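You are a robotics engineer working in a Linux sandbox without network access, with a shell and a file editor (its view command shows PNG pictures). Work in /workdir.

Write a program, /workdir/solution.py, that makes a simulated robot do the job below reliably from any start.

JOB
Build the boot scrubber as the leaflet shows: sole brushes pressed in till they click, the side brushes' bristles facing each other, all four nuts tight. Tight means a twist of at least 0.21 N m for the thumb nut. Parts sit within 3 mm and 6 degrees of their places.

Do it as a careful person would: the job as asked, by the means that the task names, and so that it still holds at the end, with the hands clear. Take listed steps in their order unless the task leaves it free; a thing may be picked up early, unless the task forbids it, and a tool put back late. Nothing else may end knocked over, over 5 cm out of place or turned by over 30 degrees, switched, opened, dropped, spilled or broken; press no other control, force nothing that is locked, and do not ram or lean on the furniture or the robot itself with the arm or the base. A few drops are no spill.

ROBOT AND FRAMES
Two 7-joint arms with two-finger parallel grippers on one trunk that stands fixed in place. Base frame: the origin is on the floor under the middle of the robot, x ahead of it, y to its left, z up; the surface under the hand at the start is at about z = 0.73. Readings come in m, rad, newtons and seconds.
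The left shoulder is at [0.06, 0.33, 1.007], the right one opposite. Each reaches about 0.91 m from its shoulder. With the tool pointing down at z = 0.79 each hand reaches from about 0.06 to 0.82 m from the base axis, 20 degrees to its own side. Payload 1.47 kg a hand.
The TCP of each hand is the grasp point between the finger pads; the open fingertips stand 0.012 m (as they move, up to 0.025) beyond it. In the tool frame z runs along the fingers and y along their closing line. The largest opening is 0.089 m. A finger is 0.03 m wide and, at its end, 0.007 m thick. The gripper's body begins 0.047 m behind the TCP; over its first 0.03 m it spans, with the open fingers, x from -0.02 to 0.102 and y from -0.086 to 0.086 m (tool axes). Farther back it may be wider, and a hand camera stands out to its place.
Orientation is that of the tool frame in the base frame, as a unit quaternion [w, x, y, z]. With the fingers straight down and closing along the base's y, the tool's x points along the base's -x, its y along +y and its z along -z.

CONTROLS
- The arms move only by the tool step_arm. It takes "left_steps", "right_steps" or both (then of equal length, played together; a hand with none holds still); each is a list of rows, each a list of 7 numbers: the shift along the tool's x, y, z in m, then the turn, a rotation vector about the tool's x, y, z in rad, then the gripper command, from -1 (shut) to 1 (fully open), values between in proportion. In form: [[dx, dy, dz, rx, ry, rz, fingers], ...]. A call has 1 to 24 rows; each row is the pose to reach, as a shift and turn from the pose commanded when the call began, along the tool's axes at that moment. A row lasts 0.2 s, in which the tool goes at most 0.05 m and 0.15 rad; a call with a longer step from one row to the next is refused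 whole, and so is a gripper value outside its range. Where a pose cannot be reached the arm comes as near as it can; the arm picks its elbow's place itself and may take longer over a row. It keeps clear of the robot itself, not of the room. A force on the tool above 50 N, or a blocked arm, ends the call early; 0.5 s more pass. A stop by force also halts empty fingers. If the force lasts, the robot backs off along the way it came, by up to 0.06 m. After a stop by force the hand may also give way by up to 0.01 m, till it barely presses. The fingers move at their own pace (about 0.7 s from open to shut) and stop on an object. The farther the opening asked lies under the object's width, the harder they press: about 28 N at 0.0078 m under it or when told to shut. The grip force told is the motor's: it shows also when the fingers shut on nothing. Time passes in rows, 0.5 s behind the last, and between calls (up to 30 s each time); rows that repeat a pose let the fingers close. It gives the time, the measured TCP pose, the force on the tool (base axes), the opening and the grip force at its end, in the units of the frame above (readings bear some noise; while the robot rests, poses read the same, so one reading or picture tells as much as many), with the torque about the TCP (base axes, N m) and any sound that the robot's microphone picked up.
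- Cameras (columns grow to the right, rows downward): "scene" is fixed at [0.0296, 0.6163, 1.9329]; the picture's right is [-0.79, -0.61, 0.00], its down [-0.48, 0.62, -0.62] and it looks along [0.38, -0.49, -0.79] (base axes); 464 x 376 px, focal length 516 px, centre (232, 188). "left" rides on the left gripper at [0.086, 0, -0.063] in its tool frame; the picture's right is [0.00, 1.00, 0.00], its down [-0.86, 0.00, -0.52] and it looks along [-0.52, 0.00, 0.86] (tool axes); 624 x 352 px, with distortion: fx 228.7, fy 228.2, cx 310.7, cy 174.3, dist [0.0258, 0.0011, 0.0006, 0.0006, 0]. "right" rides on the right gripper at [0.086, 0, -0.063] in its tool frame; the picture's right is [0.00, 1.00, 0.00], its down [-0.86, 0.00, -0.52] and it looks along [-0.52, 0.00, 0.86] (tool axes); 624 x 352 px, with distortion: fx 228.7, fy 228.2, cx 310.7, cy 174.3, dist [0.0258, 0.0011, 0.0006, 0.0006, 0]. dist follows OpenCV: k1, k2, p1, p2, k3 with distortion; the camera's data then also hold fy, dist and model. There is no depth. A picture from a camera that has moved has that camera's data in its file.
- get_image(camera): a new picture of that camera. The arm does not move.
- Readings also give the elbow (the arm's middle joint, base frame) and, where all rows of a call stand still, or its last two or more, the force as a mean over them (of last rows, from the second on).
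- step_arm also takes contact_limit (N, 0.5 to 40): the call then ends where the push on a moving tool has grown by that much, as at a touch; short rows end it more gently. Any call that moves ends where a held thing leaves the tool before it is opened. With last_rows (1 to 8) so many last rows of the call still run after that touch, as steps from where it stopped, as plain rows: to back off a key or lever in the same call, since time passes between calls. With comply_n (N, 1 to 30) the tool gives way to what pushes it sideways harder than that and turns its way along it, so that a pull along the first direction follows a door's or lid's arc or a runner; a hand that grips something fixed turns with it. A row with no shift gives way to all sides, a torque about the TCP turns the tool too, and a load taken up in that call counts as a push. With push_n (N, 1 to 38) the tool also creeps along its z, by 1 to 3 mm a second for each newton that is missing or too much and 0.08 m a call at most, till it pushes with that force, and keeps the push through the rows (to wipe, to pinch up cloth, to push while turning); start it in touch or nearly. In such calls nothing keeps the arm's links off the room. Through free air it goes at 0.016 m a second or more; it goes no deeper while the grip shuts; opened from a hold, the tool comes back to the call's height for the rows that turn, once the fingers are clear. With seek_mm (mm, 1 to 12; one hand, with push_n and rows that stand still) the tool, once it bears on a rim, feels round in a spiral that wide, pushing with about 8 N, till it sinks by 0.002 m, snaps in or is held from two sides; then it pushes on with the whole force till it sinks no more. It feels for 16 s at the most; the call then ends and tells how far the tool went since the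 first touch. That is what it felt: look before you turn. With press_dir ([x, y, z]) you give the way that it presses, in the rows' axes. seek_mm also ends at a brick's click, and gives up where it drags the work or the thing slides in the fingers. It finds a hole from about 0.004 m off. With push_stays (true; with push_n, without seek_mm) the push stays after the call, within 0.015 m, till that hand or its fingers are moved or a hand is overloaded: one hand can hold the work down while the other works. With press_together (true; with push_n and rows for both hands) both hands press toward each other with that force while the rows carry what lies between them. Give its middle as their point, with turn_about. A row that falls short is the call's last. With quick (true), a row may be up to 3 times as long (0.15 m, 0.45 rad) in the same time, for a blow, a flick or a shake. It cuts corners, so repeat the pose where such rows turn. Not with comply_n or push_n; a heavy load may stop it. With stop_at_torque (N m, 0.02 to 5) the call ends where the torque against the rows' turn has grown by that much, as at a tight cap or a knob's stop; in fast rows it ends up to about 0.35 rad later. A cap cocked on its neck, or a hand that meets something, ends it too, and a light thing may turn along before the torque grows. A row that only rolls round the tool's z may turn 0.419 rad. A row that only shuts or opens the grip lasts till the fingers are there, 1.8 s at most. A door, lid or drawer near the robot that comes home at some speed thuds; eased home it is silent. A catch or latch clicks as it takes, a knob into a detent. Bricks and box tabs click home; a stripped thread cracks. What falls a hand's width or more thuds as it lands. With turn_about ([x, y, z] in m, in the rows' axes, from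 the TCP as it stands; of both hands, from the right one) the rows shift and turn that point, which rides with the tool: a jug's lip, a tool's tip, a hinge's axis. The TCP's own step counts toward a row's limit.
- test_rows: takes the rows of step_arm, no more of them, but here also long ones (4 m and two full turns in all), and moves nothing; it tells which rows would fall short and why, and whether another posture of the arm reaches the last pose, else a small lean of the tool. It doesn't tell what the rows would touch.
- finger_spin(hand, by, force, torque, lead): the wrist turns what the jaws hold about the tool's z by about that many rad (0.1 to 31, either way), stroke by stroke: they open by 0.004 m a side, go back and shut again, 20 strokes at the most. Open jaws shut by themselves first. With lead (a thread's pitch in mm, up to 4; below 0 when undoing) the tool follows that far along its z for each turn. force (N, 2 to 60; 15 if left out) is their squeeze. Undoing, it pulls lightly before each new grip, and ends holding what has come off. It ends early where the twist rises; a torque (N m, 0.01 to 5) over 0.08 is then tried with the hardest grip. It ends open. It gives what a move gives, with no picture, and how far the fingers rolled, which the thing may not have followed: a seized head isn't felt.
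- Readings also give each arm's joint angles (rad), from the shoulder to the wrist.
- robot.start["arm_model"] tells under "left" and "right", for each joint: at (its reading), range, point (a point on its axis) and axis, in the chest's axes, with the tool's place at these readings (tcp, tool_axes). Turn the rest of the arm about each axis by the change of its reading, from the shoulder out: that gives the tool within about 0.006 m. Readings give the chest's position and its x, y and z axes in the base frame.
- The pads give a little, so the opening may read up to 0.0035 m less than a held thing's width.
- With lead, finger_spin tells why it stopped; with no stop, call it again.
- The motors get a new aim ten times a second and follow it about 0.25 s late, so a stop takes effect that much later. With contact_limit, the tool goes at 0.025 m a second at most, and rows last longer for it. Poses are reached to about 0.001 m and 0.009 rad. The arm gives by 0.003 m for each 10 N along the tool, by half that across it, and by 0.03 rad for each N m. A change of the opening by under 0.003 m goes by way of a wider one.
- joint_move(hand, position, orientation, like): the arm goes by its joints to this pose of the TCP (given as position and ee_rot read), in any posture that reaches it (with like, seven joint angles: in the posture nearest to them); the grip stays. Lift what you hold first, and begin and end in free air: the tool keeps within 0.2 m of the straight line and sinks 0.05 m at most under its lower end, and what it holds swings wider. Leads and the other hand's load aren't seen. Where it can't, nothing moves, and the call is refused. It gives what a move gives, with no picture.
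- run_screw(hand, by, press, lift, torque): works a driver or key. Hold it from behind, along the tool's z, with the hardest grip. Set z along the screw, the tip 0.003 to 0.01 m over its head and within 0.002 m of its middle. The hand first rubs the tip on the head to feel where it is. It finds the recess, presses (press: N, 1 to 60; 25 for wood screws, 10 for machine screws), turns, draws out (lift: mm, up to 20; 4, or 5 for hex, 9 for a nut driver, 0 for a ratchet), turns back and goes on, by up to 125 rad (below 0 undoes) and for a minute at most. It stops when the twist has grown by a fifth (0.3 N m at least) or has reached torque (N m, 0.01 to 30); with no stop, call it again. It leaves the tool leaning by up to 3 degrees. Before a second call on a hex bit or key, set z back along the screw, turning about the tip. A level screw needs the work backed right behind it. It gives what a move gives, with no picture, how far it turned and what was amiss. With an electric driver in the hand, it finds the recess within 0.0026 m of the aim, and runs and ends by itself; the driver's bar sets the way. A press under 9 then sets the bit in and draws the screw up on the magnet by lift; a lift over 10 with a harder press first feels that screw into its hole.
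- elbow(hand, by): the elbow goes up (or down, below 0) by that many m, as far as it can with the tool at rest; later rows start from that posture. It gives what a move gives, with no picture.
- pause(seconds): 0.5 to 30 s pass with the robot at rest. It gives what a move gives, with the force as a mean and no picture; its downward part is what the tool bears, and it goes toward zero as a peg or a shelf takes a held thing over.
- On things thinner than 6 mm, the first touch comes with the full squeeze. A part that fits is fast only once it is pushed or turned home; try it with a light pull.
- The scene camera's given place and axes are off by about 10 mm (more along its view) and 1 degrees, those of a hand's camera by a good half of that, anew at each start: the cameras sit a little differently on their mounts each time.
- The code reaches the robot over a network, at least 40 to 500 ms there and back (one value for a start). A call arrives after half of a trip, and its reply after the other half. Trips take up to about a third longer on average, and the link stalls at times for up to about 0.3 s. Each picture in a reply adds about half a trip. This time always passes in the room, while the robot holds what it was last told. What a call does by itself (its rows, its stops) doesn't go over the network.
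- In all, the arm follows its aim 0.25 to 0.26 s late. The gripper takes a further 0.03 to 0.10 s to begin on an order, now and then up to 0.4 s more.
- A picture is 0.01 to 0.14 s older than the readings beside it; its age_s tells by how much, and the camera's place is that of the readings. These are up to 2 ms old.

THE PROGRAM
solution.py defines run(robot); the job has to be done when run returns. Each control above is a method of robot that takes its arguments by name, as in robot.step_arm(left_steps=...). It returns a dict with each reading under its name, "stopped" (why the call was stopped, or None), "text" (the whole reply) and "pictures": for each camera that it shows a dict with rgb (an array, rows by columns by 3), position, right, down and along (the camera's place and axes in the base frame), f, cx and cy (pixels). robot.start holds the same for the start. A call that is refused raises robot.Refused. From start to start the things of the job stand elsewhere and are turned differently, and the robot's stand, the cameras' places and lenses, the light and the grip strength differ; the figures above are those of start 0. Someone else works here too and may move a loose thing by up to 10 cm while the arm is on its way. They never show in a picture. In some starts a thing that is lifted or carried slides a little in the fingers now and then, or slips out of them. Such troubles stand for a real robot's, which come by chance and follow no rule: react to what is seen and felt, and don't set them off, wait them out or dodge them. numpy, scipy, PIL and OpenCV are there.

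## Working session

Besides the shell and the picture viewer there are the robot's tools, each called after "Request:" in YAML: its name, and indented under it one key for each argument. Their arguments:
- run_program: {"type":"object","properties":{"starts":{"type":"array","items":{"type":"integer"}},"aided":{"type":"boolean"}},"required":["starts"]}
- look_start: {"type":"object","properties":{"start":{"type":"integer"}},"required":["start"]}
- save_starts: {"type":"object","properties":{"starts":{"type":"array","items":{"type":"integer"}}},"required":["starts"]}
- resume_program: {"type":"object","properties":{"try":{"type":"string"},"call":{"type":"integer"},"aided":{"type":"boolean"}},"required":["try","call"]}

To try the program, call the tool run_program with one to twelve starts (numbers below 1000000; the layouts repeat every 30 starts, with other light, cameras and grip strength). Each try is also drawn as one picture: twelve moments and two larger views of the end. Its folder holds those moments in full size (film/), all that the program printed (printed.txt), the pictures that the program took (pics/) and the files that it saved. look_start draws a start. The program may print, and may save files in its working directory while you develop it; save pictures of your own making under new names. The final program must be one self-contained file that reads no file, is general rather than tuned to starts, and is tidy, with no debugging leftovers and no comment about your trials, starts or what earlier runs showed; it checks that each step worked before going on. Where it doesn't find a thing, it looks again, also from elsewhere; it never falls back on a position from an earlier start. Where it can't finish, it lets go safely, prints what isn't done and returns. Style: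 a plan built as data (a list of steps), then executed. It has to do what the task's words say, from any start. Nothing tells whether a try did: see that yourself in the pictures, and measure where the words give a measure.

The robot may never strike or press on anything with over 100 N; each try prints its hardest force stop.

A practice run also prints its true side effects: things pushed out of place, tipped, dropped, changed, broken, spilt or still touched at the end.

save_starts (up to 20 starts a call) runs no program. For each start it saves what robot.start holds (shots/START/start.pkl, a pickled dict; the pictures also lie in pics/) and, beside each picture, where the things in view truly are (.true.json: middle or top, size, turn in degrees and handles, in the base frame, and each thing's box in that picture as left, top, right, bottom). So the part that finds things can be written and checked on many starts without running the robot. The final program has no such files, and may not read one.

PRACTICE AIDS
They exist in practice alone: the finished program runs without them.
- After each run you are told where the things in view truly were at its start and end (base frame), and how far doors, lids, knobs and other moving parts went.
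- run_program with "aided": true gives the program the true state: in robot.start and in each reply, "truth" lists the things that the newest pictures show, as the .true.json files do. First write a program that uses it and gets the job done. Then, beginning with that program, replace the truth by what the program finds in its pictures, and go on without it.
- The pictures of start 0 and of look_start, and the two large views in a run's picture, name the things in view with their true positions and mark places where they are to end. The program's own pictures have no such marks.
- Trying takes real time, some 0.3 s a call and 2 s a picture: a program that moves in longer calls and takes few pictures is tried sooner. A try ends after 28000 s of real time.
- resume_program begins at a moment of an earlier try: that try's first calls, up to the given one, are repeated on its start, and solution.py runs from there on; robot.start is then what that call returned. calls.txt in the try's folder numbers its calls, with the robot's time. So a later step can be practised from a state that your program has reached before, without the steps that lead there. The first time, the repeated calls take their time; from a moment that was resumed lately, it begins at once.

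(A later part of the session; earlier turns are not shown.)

```bash
cd /workdir && python build.py final && wc solution.py && cat src/s1_geometry.py
```

```text
  2325  14099 117454 solution.py
"""Builds the boot scrubber in the order of its leaflet.

Both hand cameras are first calibrated on the scrubber's base. The loose parts are then found by
their colours and fitted with edge models. PLAN lists the fifteen fittings; for each one a part,
an arm and a grasp are chosen, and every step is checked by sight or by feel before the next.
"""
import contextlib
import functools
import itertools
from dataclasses import dataclass

import cv2
import numpy as np
from scipy import ndimage
from scipy.spatial.transform import Rotation


class Setback(Exception):
    """Something did not go as planned; the table is looked over again and the step retried."""


class Refusal(Setback):
    """The robot refused a call, and nothing has moved."""


# ------------------------------------------------------------------------------------ poses

X, Y, Z = np.eye(3)


def turn(vector):
    return cv2.Rodrigues(np.asarray(vector, float))[0]


def turn_of(matrix):
    return Rotation.from_matrix(matrix[:3, :3]).as_rotvec()


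def pose(position=(0, 0, 0), rotation=np.eye(3)):
    frame = np.eye(4)
    frame[:3, :3], frame[:3, 3] = rotation, position
    return frame


def spin(vector):
    return pose(rotation=turn(vector))


def inverse(frame):
    return pose(-frame[:3, :3].T @ frame[:3, 3], frame[:3, :3].T)


def carry(frame, points):
    return np.asarray(points) @ frame[:3, :3].T + frame[:3, 3]


def shifted(frame, shift):
    return pose(shift) @ frame


def twisted(frame, twist, centre):
    """The frame turned about a point by twist[3:] and shifted by twist[:3]."""
    return pose(centre + twist[:3]) @ spin(twist[3:]) @ pose(-centre) @ frame


def between(first, second, share):
    step = inverse(first) @ second
    return first @ pose(share * step[:3, 3], turn(share * turn_of(step)))


def downward(yaw, pitch=0.0):
    """Tool orientation with the fingers down; a positive pitch lifts the camera."""
    return turn(yaw * Z) @ turn(pitch * Y) @ np.diag([-1.0, 1.0, -1.0])


def heading(direction):
    return np.arctan2(direction[1], direction[0])


def length(vectors):
    return np.linalg.norm(vectors, axis=-1)


def unit(vectors):
    return vectors / np.maximum(length(vectors), 1e-12)[..., None]


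def angle(first, second):
    return float(np.arccos(np.clip(first @ second, -1, 1)))


def ramp(values, low, high):
    return np.clip((values - low) / (high - low), 0, 1)


# ----------------------------------------------------------------------------------- solids

class Solids:
    """A bundle of boxes and cylinders, for clearances and for lines of sight."""

    def __init__(self, frames=(), halves=(), rounds=()):
        self.frames = np.reshape(frames, (-1, 4, 4))
        self.halves = np.reshape(halves, (-1, 3))
        self.rounds = np.array(rounds, bool)

    def __add__(self, other):
        return Solids(np.r_[self.frames, other.frames], np.r_[self.halves, other.halves],
                      np.r_[self.rounds, other.rounds])

    def at(self, frame):
        return Solids(frame @ self.frames, self.halves, self.rounds)

    def grown(self, margin):
        return Solids(self.frames, np.maximum(self.halves + margin, np.minimum(self.halves, 0.002)), self.rounds)

    def _local(self, points):
        return (points[None] - self.frames[:, None, :3, 3]) @ self.frames[:, :3, :3]

    def _distances(self, points):
        local = self._local(points)
        over = np.abs(local) - self.halves[:, None]
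        radial = np.hypot(local[self.rounds, :, 0], local[self.rounds, :, 1])
        over[self.rounds, :, 0] = radial - self.halves[self.rounds, :1]
        over[self.rounds, :, 1] = -1
        return length(np.maximum(over, 0)) + np.minimum(over.max(2), 0)

    def near(self, point, radius):
        keep = self._distances(np.array([point]))[:, 0] < radius
        return Solids(self.frames[keep], self.halves[keep], self.rounds[keep])

    def distance(self, points):
        """Signed distance of each point from the nearest solid."""
        return self._distances(points).min(0, initial=1.0)

    def hide(self, eye, points):
        """Which points cannot be seen from the eye."""
        origin = self._local(eye[None])
        ray = self._local(points) - origin + 1e-12
        first, second = (self.halves[:, None] - origin) / ray, (-self.halves[:, None] - origin) / ray
        enter, leave = np.minimum(first, second).max(2), np.maximum(first, second).min(2)
        origin, ray = origin[self.rounds, :, :2], ray[self.rounds, :, :2]
        nearest = np.clip(-(origin * ray).sum(2) / (ray * ray).sum(2), enter[self.rounds], leave[self.rounds])
        hit = (enter < leave) & (enter > 0) & (enter < 1)
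        hit[self.rounds] &= length(origin + np.minimum(nearest, 1)[..., None] * ray) < self.halves[self.rounds, :1]
        return hit.any(0)

    def skin(self, spacing):
        """Points that cover the surfaces."""
        clouds = []
        for frame, half, is_round in zip(self.frames, self.halves, self.rounds):
            axes = [np.linspace(-1, 1, 1 + int(np.ceil(2 * h / spacing))) for h in half]
            cloud = np.stack(np.meshgrid(*axes), -1).reshape(-1, 3)
            cloud = cloud[np.abs(cloud).max(1) == 1]
            if is_round:
                cloud[:, :2] = unit(cloud[:, :2]) * np.abs(cloud[:, :2]).max(1)[:, None]
            clouds.append(carry(frame, cloud * half))
        return np.concatenate(clouds)


def box(xs, ys, zs):
    spans = np.array([xs, ys, zs], float)
    return Solids(pose(spans.mean(1)), np.ptp(spans, axis=1) / 2, [False])


def cylinder(radius, zs, x=0.0, y=0.0):
    return Solids(pose([x, y, np.mean(zs)]), [radius, radius, np.ptp(zs) / 2], [True])


def beam(first, second, across, width, thickness):
    """A box from one point to another, `width` wide in the direction `across`."""
    first, second = np.array(first, float), np.array(second, float)
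    along = unit(second - first)
    across = unit(across - along * (across @ along))
    frame = pose((first + second) / 2, np.c_[across, np.cross(along, across), along])
    return Solids(frame, [width / 2, thickness / 2, length(second - first) / 2], [False])


def bundle(solids):
    return sum(solids, Solids())


def clearance(solids, points):
    return solids.distance(points).min()


def span(half, middle=0.0):
    return middle - half, middle + half


def either_way(*values):
    return [0.0] + [sign * value for value in values for sign in (1, -1)]


# ------------------------------------------------------------------------------ edge models

# Weights of red, green and blue whose sum is higher inside an outline than outside it;
# a 1 at the end asks for the hue alone, whatever the shade. ANY takes every change of colour.
ANY = (0, 0, 0, 0)
BRIGHT, DARK, GREEN = (0.5, 0, 0.5, 0), (-0.3, -0.4, -0.3, 0), (0, 1, -1, 0)
WOOD, WOOD_HUE = (1, 0, -1, 0), (1, 0, -1, 1)
RED, RED_HUE, BRASS_HUE = (1, 0, 0, 0), (1, -1, 0, 1), (-1, 1, 0, 1)


def rectangle(xs, ys):
    (left, right), (low, high) = sorted(xs), sorted(ys)
    return np.array([[left, low], [right, low], [right, high], [left, high]])


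def circle(radius, x=0.0, y=0.0):
    sides = 24 if radius > 0.006 else 16
    angles = np.arange(sides) * 2 * np.pi / sides
    return np.c_[np.cos(angles), np.sin(angles)] * radius / np.cos(np.pi / sides) + [x, y]


def edge(first, second, out, faces, colour, weight, crease=False):
    """Rows of: point, tangent, outward direction, both face normals, colour, weight, crease."""
    count = max(1, round(length(second - first) / 0.004))
    rest = np.r_[unit(second - first), unit(out), faces[0], faces[1], colour, weight, crease]
    return [np.r_[first + (second - first) * (k + 0.5) / count, rest] for k in range(count)]


def sides_of(corners, z):
    corners = np.c_[corners, np.full(len(corners), z)]
    return [(a, b, np.cross(unit(b - a), Z)) for a, b in zip(corners, np.roll(corners, -1, 0))]


def face(corners, z, facing, colour, weight=1.0):
    """The outline of a flat patch that faces up (1) or down (-1)."""
    return [row for a, b, out in sides_of(corners, z)
            for row in edge(a, b, out, (facing * Z, 0 * Z), colour, weight)]


def prism(corners, zs, colour, weight=1.0, crease=False, ends=True):
    """A prism's edges, which count on its silhouette, or as creases between a lit and a shaded face.

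    Without `ends` the silhouette is that of its sides alone.
    """
    sides, rise, rows = sides_of(corners, zs[0]), (zs[1] - zs[0]) * Z, []
    for (a, b, out), (_, _, beyond) in zip(sides, sides[1:] + sides[:1]):
        rows += edge(a, b, ends * out - Z, (out, ends * -Z), colour, weight, crease)
        rows += edge(a + rise, b + rise, ends * out + Z, (out, ends * Z), colour, weight, crease)
        rows += edge(b, b + rise, out + beyond, (out, beyond), colour, weight, crease)
    return rows


def turned(rows, frame):
    rows = np.array(rows)
    vectors = rows[:, 3:15].reshape(-1, 4, 3) @ frame[:3, :3].T
    return list(np.c_[carry(frame, rows[:, :3]), vectors.reshape(-1, 12), rows[:, 15:]])


# ------------------------------------------------------------------------------ the gripper

OPEN = 0.0889
CAMERA_TILT = np.arcsin(0.5175)
CAMERA = pose([0.086, 0, -0.0632], turn(-CAMERA_TILT * Y) @ turn(np.pi / 2 * Z))
HAND = bundle([
    box(span(0.028), span(0.053), (-0.078, -0.047)), box(span(0.037), span(0.054), (-0.16, -0.078)),
    box((-0.058, -0.03), span(0.015), (-0.125, -0.077)), cylinder(0.05, (-0.29, -0.16)),
    beam([0.083, 0, -0.069], [0.101, 0, -0.094], Y, 0.03, 0.026),
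    beam([0.09, 0, -0.089], [0.037, 0, -0.121], Y, 0.016, 0.012)])
HAND_SKIN = HAND.skin(0.014)


def fingertip(gap):
    """How far the fingertips stand beyond the TCP; they swing on a link."""
    return np.sqrt(0.055 ** 2 - (gap / 2 - 0.0081) ** 2) - 0.030


def fingers(gap):
    half, tip = gap / 2, fingertip(gap)
    knee = [0, np.interp(half, [0, 0.018, 0.0445], [0.047, 0.063, 0.080]),
            np.interp(half, [0, 0.018, 0.0445], [-0.041, -0.048, -0.060])]
    finger = bundle([
        box(span(0.016), (half, half + 0.007), (tip - 0.009, tip)),
        box(span(0.016), (half, half + 0.0135), (tip - 0.042, tip - 0.008)),
        beam([0, half + 0.008, tip - 0.042], [0, 0.02 + 0.35 * (half - 0.008), -0.05], X, 0.028, 0.013),
        beam([0, half + 0.009, tip - 0.048], knee, X, 0.014, 0.014),
        beam(knee, [0, 0.05, -0.085], X, 0.014, 0.016)])
    return finger + finger.at(spin(np.pi * Z))


@functools.cache
def finger_skin_of(millimetres):
    return fingers(millimetres / 1000).skin(0.0065)


def finger_skin(gap):
    return finger_skin_of(round(1000 * gap))


# ------------------------------------------------------------------------------ the station
# Its frame lies on the floor under the middle of the scrubber's base.

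TABLE = 0.730
BOARD = TABLE + 0.012
PLATE = BOARD + 0.010
STUD_TOP = PLATE + 0.099
BOARD_SPAN = (-0.215, 0.145), span(0.44)
PLATE_SPAN = span(0.135), span(0.12)
POCKETS = (-0.062, 0.0, 0.062)
SLOTS = (-0.12, 0.12)
STUDS = [(x, y) for y in (0.092, -0.092) for x in (0.065, -0.065)]


def bracket(x, y, inner, wall, reach):
    """The three walls of a U that opens toward the middle of the base."""
    end, outer = y + np.sign(y) * wall, inner + wall
    return [((x - outer, x + outer), (y, end))] + [
        ((x + side * inner, x + side * outer), (y - np.sign(y) * reach, y)) for side in (-1, 1)]


POCKET_WALLS = [w for x in POCKETS for y in span(0.0605) for w in bracket(x, y, 0.0185, 0.003, 0.030)]
SLOT_WALLS = [w for x in SLOTS for y in span(0.0705) for w in bracket(x, y, 0.0035, 0.004, 0.020)]
POCKET_TOP, SLOT_TOP = PLATE + 0.0075, PLATE + 0.0195
BASE_EDGES = np.array(
    [row for w in POCKET_WALLS for row in face(rectangle(*w), POCKET_TOP, 1, BRIGHT)]
    + [row for w in SLOT_WALLS for row in face(rectangle(*w), SLOT_TOP, 1, BRIGHT)]
    + prism(rectangle(*PLATE_SPAN), (BOARD, PLATE), GREEN, 0.3))
STUD_SOLIDS = bundle(cylinder(0.004, (PLATE, STUD_TOP), x, y) for x, y in STUDS)
FLOORS = bundle([box((-0.25, 0.6), (-0.62, 0.8), (TABLE - 0.04, TABLE)),
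                 box(*BOARD_SPAN, (TABLE, BOARD)), box(*PLATE_SPAN, (BOARD, PLATE))])
FITTINGS = bundle(
    [box(*w, (PLATE, POCKET_TOP)) for w in POCKET_WALLS] + [box(*w, (PLATE, SLOT_TOP)) for w in SLOT_WALLS]
    + [box(BOARD_SPAN[0], span(0.006, y), (BOARD, BOARD + 0.014)) for y in span(0.434)]
    + [box(span(0.011, x), span(0.017, y), (BOARD, BOARD + 0.014))
       for x in (-0.105, -0.035) for y in span(0.062, -0.30)]
    + [cylinder(0.004, (BOARD, BOARD + 0.014), -0.17, y) for y in (0.205, 0.265, 0.325, 0.385)])
WALLS = bundle([box((-0.8, 0.8), (-0.9, -0.605), (TABLE, 1.8)), box(span(0.35), (-0.62, -0.55), (0.995, 1.065)),
                box((0.56, 0.8), span(0.9), (TABLE, 1.8))])
LEAFLET_WIDTH, LEAFLET_LEAN = 0.424, 0.48
LEAFLET = box((-0.008, 0.16), span(LEAFLET_WIDTH / 2 + 0.008), (0, 0.31))
TRUNK = bundle([box((-0.2, 0.16), span(0.45), (0.6, 0.75))]
               + [cylinder(0.115, (0.75, 1.08), 0.06, y) for y in span(0.33)])


# -------------------------------------------------------------------------------- the parts
# A part's frame lies in the middle of its underside, x along it and z up, as it is fitted.

@dataclass(eq=False)
class Kind:
    name: str
    count: int
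    solids: Solids
    edges: list
    middle: tuple
    is_round: bool = False
    close_edges: list = None  # for the close view of the part between the fingers
    lying_edges: list = None  # for the part on its side, where other faces catch the light

    def __post_init__(self):
        self.close_edges, self.lying_edges = (np.array(own or self.edges) for own in (self.close_edges, self.lying_edges))
        self.edges, self.middle = np.array(self.edges), np.array(self.middle)
        self.skin = self.solids.skin(0.006)


def both_ends(corners, height, colour, weight=1.0):
    return face(corners, height, 1, colour, weight) + face(corners, 0, -1, colour, weight)


SOLE_BLOCK = box(span(0.06), span(0.018), (0, 0.018))
SOLE = Kind('sole brush', 3, SOLE_BLOCK + box(span(0.057), span(0.016), (0.018, 0.04)),
            prism(rectangle(span(0.06), span(0.018)), (0.0024, 0.0185), WOOD_HUE)
            + prism(rectangle(span(0.0604), span(0.0185)), (0.0024, 0.0185), WOOD, 0.5, crease=True)
            + prism(rectangle(span(0.0555), span(0.0137)), (0.018, 0.038), DARK, 0.2),
            (0, 0, 0.02), close_edges=prism(rectangle(span(0.06), span(0.018)), (0.0004, 0.0176), WOOD_HUE),
            lying_edges=prism(rectangle(span(0.0597), span(0.0176)), (0.0004, 0.0178), RED)
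            + prism(rectangle(span(0.06), span(0.018)), (0, 0.018), RED, 0.5, crease=True)
            + prism(rectangle(span(0.0555), span(0.0137)), (0.018, 0.038), WOOD_HUE, 0.2))
# A bar's ends count three times, since they tell it from other bright lines and grey strips.
BAR_OUTLINE = [row for row in prism(rectangle(span(0.07), span(0.0027)), (0.0003, 0.0472), ANY)
               for _ in range(1 if row[3] else 3)]
BAR_TOP = face(rectangle(span(0.0697), span(0.0023)), 0.047, 1, BRIGHT)
BAR_CHAMFERS = ([row for row in face(rectangle(span(0.07), span(0.00307)), 0.0465, 1, ANY)
                 + face(rectangle(span(0.0685), span(0.0015)), 0.048, 1, ANY, 0.5) if row[3]]
                + [row for row in face(rectangle(span(0.07), span(0.003)), 0.0465, 1, BRIGHT, 5) if not row[3]])
BAR = Kind('mud bar', 2, box(span(0.07), span(0.003), (0, 0.048)), BAR_TOP + BAR_OUTLINE, (0, 0, 0.024),
           close_edges=BAR_CHAMFERS, lying_edges=BAR_OUTLINE)
SLEEVE = Kind('sleeve', 4, cylinder(0.01, (0, 0.045)),
              both_ends(circle(0.0098), 0.045, BRIGHT) + both_ends(circle(0.0041), 0.045, DARK),
              (0, 0, 0.0225), True, lying_edges=prism(circle(0.0093), (0.0003, 0.0447), BRIGHT, ends=False))
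SIDE_BLOCK = box(span(0.095), span(0.013), (0, 0.04))
SIDE = Kind('side brush', 2, SIDE_BLOCK + box(span(0.086), (0.013, 0.038), (0.003, 0.037)),
            prism(rectangle(span(0.095), span(0.0132)), (0.0007, 0.04), WOOD)
            + prism(rectangle(span(0.0952), span(0.0134)), (0, 0.04), WOOD, 0.5, crease=True)
            + [row for x in span(0.065) for row in both_ends(circle(0.0045, x), 0.04, DARK, 2)]
            + prism(rectangle(span(0.087), (0.013, 0.038)), (0.005, 0.035), DARK, 0.2),
            (0, 0.0125, 0.02))
NUT = Kind('thumb nut', 4, cylinder(0.0075, (0, 0.005)) + cylinder(0.015, (0.005, 0.016)),
           prism(circle(0.0146), (0.0062, 0.0148), RED_HUE)
           + prism(circle(0.0146), (0.0062, 0.0148), RED, 0.5, crease=True)
           + face(circle(0.0071), 0.016, 1, BRASS_HUE) + both_ends(circle(0.0038), 0.016, DARK)
           + prism(circle(0.0075), (0, 0.005), BRASS_HUE, 0.5),
           (0, 0, 0.008), True,
           lying_edges=prism(circle(0.014), (0.005, 0.016), RED_HUE) + face(circle(0.0071), 0.016, 1, BRASS_HUE)
           + both_ends(circle(0.0038), 0.016, DARK, 2) + prism(circle(0.0075), (0, 0.005), ANY, 2))
KINDS = (SOLE, BAR, SLEEVE, SIDE, NUT)
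```

```bash
cd /workdir && cat src/s5_plan.py
```

```text
# --------------------------------------------------------------------------------- the plan

@dataclass(eq=False)
class Step:
    text: str
    kind: Kind
    seat: np.ndarray    # the part's final pose in the station's frame
    rise: float         # how far above that it meets the walls or the studs
    past: float         # how far above it, at most, the part is past every rim on which it could catch
    proud: float = 0.0  # how far above it the part is let go, to be screwed down


def seat_at(x, y, height, yaw=0.0):
    return pose([x, y, PLATE + height], turn(yaw * Z))


def corner(x, y):
    return ('far ' if x > 0 else 'near ') + ('left' if y > 0 else 'right')


PLAN = (
    [Step(f'sole brush in the {name} pocket', SOLE, seat_at(POCKETS[index], 0, 0, np.pi / 2), 0.008, 0.005)
     for name, index in (('far', 2), ('near', 0), ('middle', 1))]
    + [Step(f'mud bar in the {name} slot', BAR, seat_at(x, 0, 0, np.pi / 2), 0.020, 0.015)
       for name, x in zip(('near', 'far'), SLOTS)]
    + [Step(f'sleeve on the {corner(x, y)} stud', SLEEVE, seat_at(x, y, 0), 0.099, 0.07) for x, y in STUDS]
    + [Step(f'{name} side brush on its studs', SIDE, seat_at(0, y, 0.045, yaw), 0.054, 0.03)
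       for name, y, yaw in (('left', 0.092, np.pi), ('right', -0.092, 0.0))]
    + [Step(f'thumb nut tight on the {corner(x, y)} stud', NUT, seat_at(x, y, 0.085), 0.014, 0.0115, 0.008)
       for x, y in STUDS])


# ----------------------------------------------------------------------------------- grasps

@dataclass(eq=False)
class Grasp:
    tool: np.ndarray  # in the part's frame
    width: float
    pitch: float
    cost: float
    is_straight: bool = False
    is_rough: bool = False  # only good for getting the part out of a bad place


def grasps_of(kind, width, height, depths, offsets, pitches, yaws=(0.0,), rolls=(0.0,)):
    """Ways to pinch a part at some height over its middle, the fingertips reaching `depth` past that point."""
    grasps = []
    for depth, offset, pitch, yaw, roll in itertools.product(depths, offsets, pitches, yaws, rolls):
        along, aside = (0, offset) if kind.is_round else (offset, 0)
        tool = (pose(kind.middle, turn(roll * X)) @ pose([along, 0, height], downward(yaw, pitch))
                @ pose([aside, 0, depth - fingertip(width)]))
        cost = 100 * (depths[0] - depth) + (60 if kind.is_round else 20) * abs(offset) + 2 * abs(pitch)
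        if kind.solids.distance(carry(tool, HAND_SKIN)).min() > 0.004:
            grasps.append(Grasp(tool, width, pitch, cost + 0.1 * (pitch < 0), pitch == 0 and aside == 0))
    return sorted(grasps, key=lambda grasp: grasp.cost)


GRASPS = {
    SOLE: grasps_of(SOLE, 0.036, -0.008, (0.008, 0.003), either_way(0.006, 0.012, 0.025), either_way(0.15, 0.3)),
    BAR: grasps_of(BAR, 0.006, 0.012, (0.010, 0.001), either_way(0.02), either_way(0.2, 0.4)),
    SLEEVE: grasps_of(SLEEVE, 0.02, 0.0165, (0.007, 0.003), either_way(0.008), either_way(0.25, 0.5, 0.8, 1.0, 1.5)),
    SIDE: grasps_of(SIDE, 0.051, 0.008, (0.010, 0.004), either_way(0.02, 0.04), either_way(0.2), (0.0, np.pi)),
    NUT: grasps_of(NUT, 0.029, 0.0025, (0.0065, 0.004), either_way(0.008),
                   either_way(0.3, 0.6, 0.8, 1.0, 1.25, 1.5, 1.85))}
GRASPS[NUT] += grasps_of(NUT, 0.029, 0.0025, (0.0,), either_way(0.008, 0.011), either_way(2.5, 2.65)[1:])
# For the long parts when they have toppled over.
SIDEWAYS = {
    SOLE: grasps_of(SOLE, 0.04, 0.008, (0.008,), either_way(0.04), (0.0,), (0.0, np.pi), [np.pi / 2]),
    BAR: grasps_of(BAR, 0.048, 0.0, (0.005, 0.0017, 0.0), either_way(0.03, 0.04, 0.052), (0.0,), (0.0, np.pi), [np.pi / 2]),
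    SIDE: grasps_of(SIDE, 0.04, -0.004, (0.008,), either_way(0.04), (0.0,), (0.0, np.pi), span(np.pi / 2))}
# Shut fingers just over a sole brush's bristles.
PRESS = Grasp(pose((0.046 + fingertip(0.0)) * Z, downward(0.0)), 0.0, 0.0, 0.0, True)
LOOK_BACK = 0.07


def alike(kind, frame):
    """The poses in which the part fills the same place."""
    count = 12 if kind.is_round else 1 if kind is SIDE else 2
    frames = [frame @ spin(2 * np.pi * k / count * Z) for k in range(count)]
    if kind not in (SOLE, NUT) and abs(frame[2, 2]) < 0.7:
        frames += [Part(kind, each).upturned.pose for each in frames]
    return frames


def attitude_of(part):
    """The way a part is set down when it is only to be moved: upright, or on its side as it lies."""
    if not part.is_toppled:
        return np.eye(3)
    return turn(np.pi / 2 * (Y if part.kind.is_round else X * np.sign(part.pose[2, 1])))


def grasps_for(part):
    sideways = SIDEWAYS.get(part.kind, []) if part.tilt > 0.6 else []
    return sorted(GRASPS[part.kind] + sideways, key=lambda grasp: grasp.cost)


def pinch(points):
    """The span of some points, given from the fingertips, between the pads; and how aslant the pads bear on them."""
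    points = points[(np.abs(points[:, 0]) < 0.015) & (points[:, 2] < 0.004)]
    held = points[points[:, 2] < -0.001]
    if len(held) < 20:
        return 0.0, 0.0, np.inf
    low, high = held[:, 1].min(), held[:, 1].max()
    first, second = held[held[:, 1] < low + 0.0007], held[held[:, 1] > high - 0.0007]
    stagger = length(first[:, None, ::2] - second[:, ::2]).min() / (high - low + 1e-6)
    flare = max(low - points[:, 1].min(), points[:, 1].max() - high) / 0.005
    return low, high, max(stagger, flare)


def rough_grasps(part, station):
    """Ways to pinch a part from above, however it leans."""
    kind, along, skin, grasps = part.kind, part.pose[:3, 0], part.solids.skin(0.0025), []
    yaws = heading(along) + np.arange(2) * np.pi
    offsets = either_way(*{NUT: [0.008], SLEEVE: [0.011, 0.022]}.get(kind, [0.015, 0.03, 0.045]))
    if kind.is_round:
        yaws = np.r_[yaws, yaws + np.pi / 2, heading(station[:, 0]) + np.arange(8) * np.pi / 4]
    for yaw, offset, pitch, roll, depth in itertools.product(
            yaws, offsets, either_way(0.3, 0.6), either_way(0.2), (0.0095, 0.0075, 0.0055, 0.0035, 0.0015, -0.001, -0.005)):
        aside = offset * (turn(yaw * Z)[:, 0] if kind.is_round else along)
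        tips = pose(part.middle + aside, downward(yaw, pitch) @ turn(roll * X)) @ pose(depth * Z)
        low, high, slant = pinch(carry(inverse(tips), skin))
        tool = inverse(part.pose) @ tips @ pose([0, (low + high) / 2, -fingertip(high - low)])
        if slant < 0.45 and kind.solids.distance(carry(tool, HAND_SKIN)).min() > 0.004:
            lean = 0.0 if kind.is_round else np.arctan(tool[0, 2] / tool[0, 0])
            cost = (1 - 100 * depth + (60 if kind.is_round else 20) * abs(offset)
                    + 2 * (abs(pitch) + abs(lean) + abs(roll)) + 3 * slant)
            grasps.append(Grasp(tool, high - low, np.clip(lean, -0.7, 0.7), cost, is_rough=True))
    return sorted(grasps, key=lambda grasp: grasp.cost)


def set_down(place, grasp):
    """The poses in which a part may be let go at a place.

    It leans there if it is held roughly, and so may a nut, which topples onto its boss.
    """
    kind, pitch = place.kind, np.clip(grasp.pitch, -1.05, 1.05)
    if not grasp.is_rough and (kind is not NUT or place.is_toppled or pitch == grasp.pitch):
        return alike(kind, place.pose)
    tool = pose(rotation=downward(heading(place.pose[:, 0]), pitch))
    frame, count = tool @ inverse(grasp.tool), 12 if kind.is_round else 2
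    lowest = min(carry(frame, kind.skin)[:, 2].min(), carry(tool, finger_skin(grasp.width))[:, 2].min() - 0.002)
    frame = shifted(frame, -np.r_[carry(frame, kind.middle)[:2], lowest])
    return [pose([*place.middle[:2], BOARD], turn(2 * np.pi * k / count * Z)) @ frame for k in range(count)]


@dataclass(eq=False)
class Move:
    """An arm takes a part with a grasp and brings it to a place."""
    arm: Arm
    part: Part
    hold: np.ndarray  # the part's pose, among those alike, to which the grasp refers
    grasp: Grasp
    opening: float
    place: Part
    goal: np.ndarray  # the part's pose when it is let go
    is_final: bool
    cost: float
    onward: object = None  # the other arm's move, if that takes the part over in the air


@dataclass(eq=False)
class Push:
    """An arm sets a finger down behind a part and pushes it along."""
    arm: Arm
    part: Part
    tool: np.ndarray
    opening: float
    course: np.ndarray  # a frame in the part's middle, whose x is the way of the push
    reach: float


class Planner:
    """Chooses the part, the arm and the grasp for a step, by way of a free spot if need be."""

    def __init__(self, arms, station, fixed, loose, shunned):
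        self.arms, self.station, self.fixed, self.loose = arms, station, fixed, loose
        self.floors, self.shunned, self.known = FLOORS.at(station), shunned, {}

    def obstacles(self, without=None):
        return self.fixed + TRUNK + bundle(part.solids for part in self.loose if part is not without)

    def mishaps(self, arm, frame):
        """How often an arm has failed at about this pose; with no arm, how often a push has taken this course."""
        return sum(other is arm and length(tried[:3, 3] - frame[:3, 3]) < 0.02
                   and length(turn_of(inverse(tried) @ frame)) < 0.7 for other, tried in self.shunned)

    def stance(self, arm, tool, width, obstacles, away, rooms):
        """The cost of gripping at a pose and the room to leave beside each finger, or None.

        The hand must also be able to draw back by the shift `away`.
        """
        stretches = [arm.chain.stretch(frame) for frame in (tool, shifted(tool, away))]
        if min(stretches) < 0.14 or max(stretches) > 0.64 or tool[2, 2] > -0.45:
            return None
        if any(length(carry(tool, -0.2 * Z)[:2] - other.rest[:2, 3]) < 0.15 for other in self.arms if other is not arm):
            return None
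        obstacles, shut = obstacles.near(tool[:3, 3], 0.32), carry(tool, finger_skin(width))
        body = carry(tool, HAND_SKIN)
        if clearance(self.floors, np.r_[shut, body]) < 0.0012:
            return None
        close = obstacles.near(tool[:3, 3], 0.13)
        free = min(clearance(obstacles, body) - 0.002, clearance(close, shut))
        if free < 0.0015:
            return None
        best = None
        for room in rooms:
            opened = carry(tool, finger_skin(min(width + 2 * room, OPEN)))
            left = min(free, clearance(close, opened), clearance(self.floors, opened) + 0.006)
            if len(rooms) > 1:
                left = min(left, room)
            if best and left <= best[0]:
                continue
            best = left, room, opened
            if left >= 0.008:
                break
        if (best[0] < 0.0015 or clearance(obstacles, body + away) < 0.0035
                or any(clearance(close, best[2] + share * away) < 0.001 for share in (0.15, 0.3, 0.5))):
            return None
        for frame in (tool, shifted(tool, away)):
            angles = arm.chain.solve(frame, 0.12)
            if angles is None or clearance(self.fixed, arm.chain.forearm(angles)) < 0.06:
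                return None
        strain = ramp(max(stretches), 0.58, 0.64) + ramp(min(stretches), 0.22, 0.14)
        return 2 * ramp(best[0], 0.008, 0.0015) ** 2 + 0.5 * strain + self.mishaps(arm, tool) ** 2, best[1]

    def best_stance(self, arm, grasp, frames, obstacles, away, rooms):
        """The cheapest stance among like poses of a part: its cost, its room and that pose."""
        def outlook(frame):
            tool = frame @ grasp.tool
            return 0.15 * (1 + tool[:2, 0] @ unit(self.station[:2, 3] - tool[:2, 3] + 1e-6))

        best = None
        for frame in sorted(frames, key=outlook):
            if best and outlook(frame) >= best[0]:
                break
            tool = frame @ grasp.tool
            shift = -LOOK_BACK * tool[:3, 2] if away is None else away
            stance = self.stance(arm, tool, grasp.width, obstacles, shift, rooms)
            if stance and (not best or stance[0] + outlook(frame) < best[0]):
                best = stance[0] + outlook(frame), stance[1], frame
        return best

    def taking(self, arm, grasp, part, lifted):
        key = arm, grasp, part
            frames = [part.pose] if grasp.is_rough else alike(part.kind, part.pose)
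            self.known[key] = self.best_stance(arm, grasp, frames, self.obstacles(lifted), None,
                                               (0.012, 0.008, 0.0055, 0.004, 0.003))

    def leaving(self, arm, grasp, place, rise, lifted):
        key = arm, grasp, place, rise, lifted
            self.known[key] = self.best_stance(arm, grasp, set_down(place, grasp), self.obstacles(lifted),
                                               (rise + 0.014) * Z, (0.003,))

    def in_the_way(self, place, rise):
        """The loose parts on which a part would catch as it comes down to a place."""
        skin = carry(place.pose, place.kind.skin)
        column = np.concatenate([skin + height * Z for height in np.linspace(0, rise, 4)])
        return [part for part in self.loose if clearance(part.solids, column) < 0.0015]

    def move(self, part, place, rise, is_final, lifted, limit=np.inf, grasps=None):
        """The cheapest way to bring a part to a place in one go, or None."""
        if any(other is not lifted for other in self.in_the_way(place, rise)):
            return None
        best = None
        for grasp, arm in itertools.product(grasps or grasps_for(part), self.arms):
            if grasp.cost + 0.2 >= limit:
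                break
            if is_final and part.kind is NUT and not grasp.is_straight:
                continue
            if max(length(thing.middle[:2] - arm.chain.shoulder[:2]) for thing in (part, place)) > 0.85:
                continue
            start = self.taking(arm, grasp, part, lifted)
            end = start and grasp.cost + start[0] < limit and self.leaving(arm, grasp, place, rise, lifted)
            if end and grasp.cost + start[0] + end[0] < limit:
                limit = grasp.cost + start[0] + end[0]
                best = Move(arm, part, start[2], grasp, grasp.width + 2 * start[1], place, end[2], is_final, limit)
        return best

    def meeting(self, giver, first, taker, second):
        """A pose in the air at which one arm can take a part from the other, or None."""
        reaching = carry(second.tool, np.r_[HAND_SKIN, finger_skin(second.width + 0.024)])
        if clearance((HAND + fingers(first.width + 0.01)).at(first.tool), reaching) < 0.016:
            return None
        down, across = unit(first.tool[:3, 2] + second.tool[:3, 2]), unit(first.tool[:3, 2] - second.tool[:3, 2])
        level = np.c_[giver.side * X, -giver.side * Y, -Z] @ np.array([np.cross(across, down), across, down])
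        for y, x, yaw in itertools.product(either_way(0.1), (0.5, 0.42, 0.58), either_way(0.4, 0.8)):
            frame = pose([x, y, STUD_TOP + 0.09], turn(yaw * Z) @ level) @ pose(-first.tool[:3, 3])
            if all(self.stance(arm, frame @ grasp.tool, grasp.width, self.obstacles().grown(0.015),
                               -LOOK_BACK * (frame @ grasp.tool)[:3, 2], (0.012,))
                   for arm, grasp in ((giver, first), (taker, second))):
                return frame
        return None

    def relay(self, part, seat, rise):
        """A way to right a toppled part, by handing it from one arm to the other; or None."""
        ways = [(first.cost + start[0] + second.cost + end[0], giver, first, start, taker, second, end)
                for giver, taker in itertools.permutations(self.arms)
                for first in SIDEWAYS.get(part.kind, []) if (start := self.taking(giver, first, part, part))
                for second in GRASPS[part.kind] if (end := self.leaving(taker, second, seat, rise, part))]
        for _, giver, first, start, taker, second, end in sorted(ways, key=lambda way: way[0]):
            frame = self.meeting(giver, first, taker, second)
            if frame is not None:
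                place = Part(part.kind, frame)
                onward = Move(taker, place, frame, second, second.width + 0.024, seat, end[2], True, 0.0)
                return Move(giver, part, start[2], first, first.width + 2 * start[1], place, frame, False, 0.0, onward)
        return None

    def free_spots(self, kind, attitude=np.eye(3)):
        """Places on the board for a part, those that both arms reach well coming first."""
        obstacles, spots = self.obstacles(), []
        lying = pose(rotation=attitude) @ pose(-kind.middle)
        lying = shifted(lying, -carry(lying, kind.skin)[:, 2].min() * Z)
        yaws = np.pi / 2 * np.arange(4 if kind is SIDE or attitude[2, 2] < 0.5 else 1 if kind.is_round else 2)
        for x, y, yaw in itertools.product((-0.176, -0.13, -0.07, 0.0, 0.07), np.arange(-0.39, 0.4, 0.03), yaws):
            frame = self.station @ pose([x, y, BOARD], turn(yaw * Z)) @ lying
            points = carry(frame, kind.skin[::3])
            rim = points + 0.008 * unit((points - carry(frame, kind.middle)) * [1, 1, 0])
            if (floor_height(self.station, rim) == BOARD).all():
                room = clearance(obstacles.near(frame[:3, 3], 0.16), points)
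                if room > 0.012:
                    reach = [length(frame[:2, 3] - arm.chain.shoulder[:2]) for arm in self.arms]
                    cost = max(reach) + 0.3 * ramp(room, 0.05, 0.012) + 0.3 * ramp(min(reach), 0.33, 0.23)
                    spots.append((cost, Part(kind, frame)))
        return [spot for _, spot in sorted(spots, key=lambda entry: entry[0])[:30]]

    def ways_out(self, part, course):
        """The cost and the reach of pushes along a course; those cost least after which the part can be gripped."""
        skin, fixed = carry(part.pose, part.kind.skin), self.fixed + self.floors
        loose = bundle(other.solids for other in self.loose if other is not part)
        least = [(solids, min(clearance(solids, skin), room) - 0.0025) for solids, room in ((fixed, 0.001), (loose, 0.02))]
        for reach in np.arange(0.02, 0.21, 0.015):
            shift = (reach - 0.008) * course[:3, 0]
            moved = Part(part.kind, shifted(part.pose, shift))
            if any(clearance(solids, skin + shift) < room for solids, room in least):
                return
            costs = (grasp.cost + start[0] for grasp, arm in itertools.product(grasps_for(moved), self.arms)
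                     if (start := self.taking(arm, grasp, moved, part)))
            yield next(costs, 8 - 10 * reach) + 3 * reach + 2 * self.mishaps(None, course), reach

    def touches(self, part, course):
        """Ways to set a finger, or both when they are shut, down behind a part: cost, arm, pose and opening."""
        skin, obstacles = carry(inverse(course), part.solids.skin(0.0025)), self.obstacles(part)
        for aside, height in itertools.product(either_way(0.004, 0.008, 0.012), (-0.005, -0.001, 0.003, 0.007)):
            met = skin[(np.abs(skin[:, 1] - aside) < 0.004) & (skin[:, 2] > height + 0.003)]
            for yaw, pitch, finger in itertools.product(np.arange(4) * np.pi / 2 if len(met) else [], either_way(0.4),
                                                        either_way(0.02, 0.03, 0.048)):
                opening = max(0, 2 * abs(finger) - 0.01)
                tool = (course @ pose([skin[:, 0].min() - 0.023, aside, height], downward(yaw, pitch))
                        @ pose([0, -finger, -fingertip(opening)]))
                if clearance(part.solids, carry(tool, finger_skin(opening))) > 0.005:
                    cost = 100 * height + 60 * abs(aside) + 2 * abs(pitch) + 10 * abs(finger)
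                    yield from ((cost + stance[0], arm, tool, opening) for arm in self.arms
                                if (stance := self.stance(arm, tool, opening, obstacles, LOOK_BACK * Z, (0,))))

    def push(self, part):
        """A way to push a part out of a place where it cannot be gripped, never toward the table's edge; or None."""
        obstacles, best, limit = self.obstacles(part), None, np.inf
        for bearing in either_way(np.pi / 2):
            course = pose(part.middle, self.station[:3, :3] @ turn(bearing * Z))
            ways = list(self.ways_out(part, course)) if self.mishaps(None, course) < 2 else []
            for cost, arm, tool, opening in sorted(ways and self.touches(part, course), key=lambda touch: touch[0]):
                for extra, reach in ways:
                    if cost + min(ways)[0] >= limit or not self.stance(
                            arm, shifted(tool, reach * course[:3, 0]), opening, obstacles, LOOK_BACK * Z, (0,)):
                        break
                    if cost + extra < limit:
                        best, limit = Push(arm, part, tool, opening, course, reach), cost + extra
        return best

    def shift_aside(self, part):
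        """A move that brings a part to any free spot, or None."""
        spots = self.free_spots(part.kind, attitude_of(part))
        moves = (self.move(part, spot, 0.0, False, part, grasps=grasps)
                 for grasps in (None, rough_grasps(part, self.station)) for spot in spots)
        return next(filter(None, moves), None)

    def make_room(self, parts, seat):
        """Shifts to a free spot what lies on the seat, or one of the parts, or else one of their neighbours.

        If there is no room to grip any of them, one is pushed, and at last the fingers may graze what is fitted.
        """
        def gap(other, things):
            return min(clearance(thing.solids, carry(other.pose, other.kind.skin)) for thing in things)

        on_seat = sorted((other for other in self.loose if gap(other, [seat]) < 0.02), key=lambda other: -other.middle[2])
        stuck = list(dict.fromkeys(on_seat + parts))
        near, farther = ([other for other in self.loose if other not in stuck and gap(other, parts + [seat]) < reach]
                         for reach in (0.035, 0.08))
        grazing = Planner(self.arms, self.station, self.fixed.grown(-0.004), self.loose, self.shunned)
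        remedies = [(self.shift_aside, stuck + near), (self.push, stuck), (grazing.push, stuck),
                    (grazing.shift_aside, stuck), (self.shift_aside, farther)]
        return next(filter(None, (remedy(part) for remedy, things in remedies for part in things)), None)

    def shelter(self, arm):
        """A free spot for the part that an arm holds, and the part's pose when it is let go there."""
        source = arm.move.part
        for attitude in (np.eye(3), attitude_of(source)):
            for spot in sorted(self.free_spots(source.kind, attitude), key=lambda spot: length(spot.middle - arm.pose[:3, 3])):
                stance = self.leaving(arm, arm.move.grasp, spot, 0.0, None)
                if stance:
                    return spot, stance[2]
        return source, arm.move.hold

    def handiest(self, part, grasp):
        """The arm that is best placed to work on a fitted part, and the part's pose to which the grasp refers."""
        stances = [(stance[0], arm, stance[2]) for arm in self.arms
                   for stance in [self.leaving(arm, grasp, part, LOOK_BACK, None)] if stance]
        if not stances:
            raise Setback(f'no hand can get at the {part.kind.name}')
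        return min(stances, key=lambda stance: stance[0])[1:]

    def choose(self, step):
        parts = [part for part in self.loose if part.kind is step.kind]
        if not parts:
            raise Setback(f'no loose {step.kind.name} is in sight')
        # One that has fallen onto the base comes first, before further parts hem it in.
        parts = [part for part in parts if floor_height(self.station, part.middle) == PLATE] or parts
        seat, rise, best = Part(step.kind, shifted(self.station @ step.seat, step.proud * Z)), step.rise - step.proud, None
        for part in parts:
            best = self.move(part, seat, rise, True, part, best.cost if best else np.inf) or best
        limit = best.cost - 1.5 if best else np.inf
        for spot, part in itertools.product(self.free_spots(step.kind) if limit > 1.5 else [], parts):
            move = self.move(part, spot, 0.0, False, part, limit)
            onward = move and self.move(spot, seat, rise, True, None, limit - move.cost)
            if onward:
                best, limit = move, move.cost + onward.cost - 0.5
        for part in parts:
            if not best and self.in_the_way(seat, rise) in ([], [part]):
                best = self.relay(part, seat, rise)
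        best = best or self.make_room(self.in_the_way(seat, rise) or parts, seat)
        if not best:
            raise Setback(f'no hand can get at a {step.kind.name}')
        return best
```

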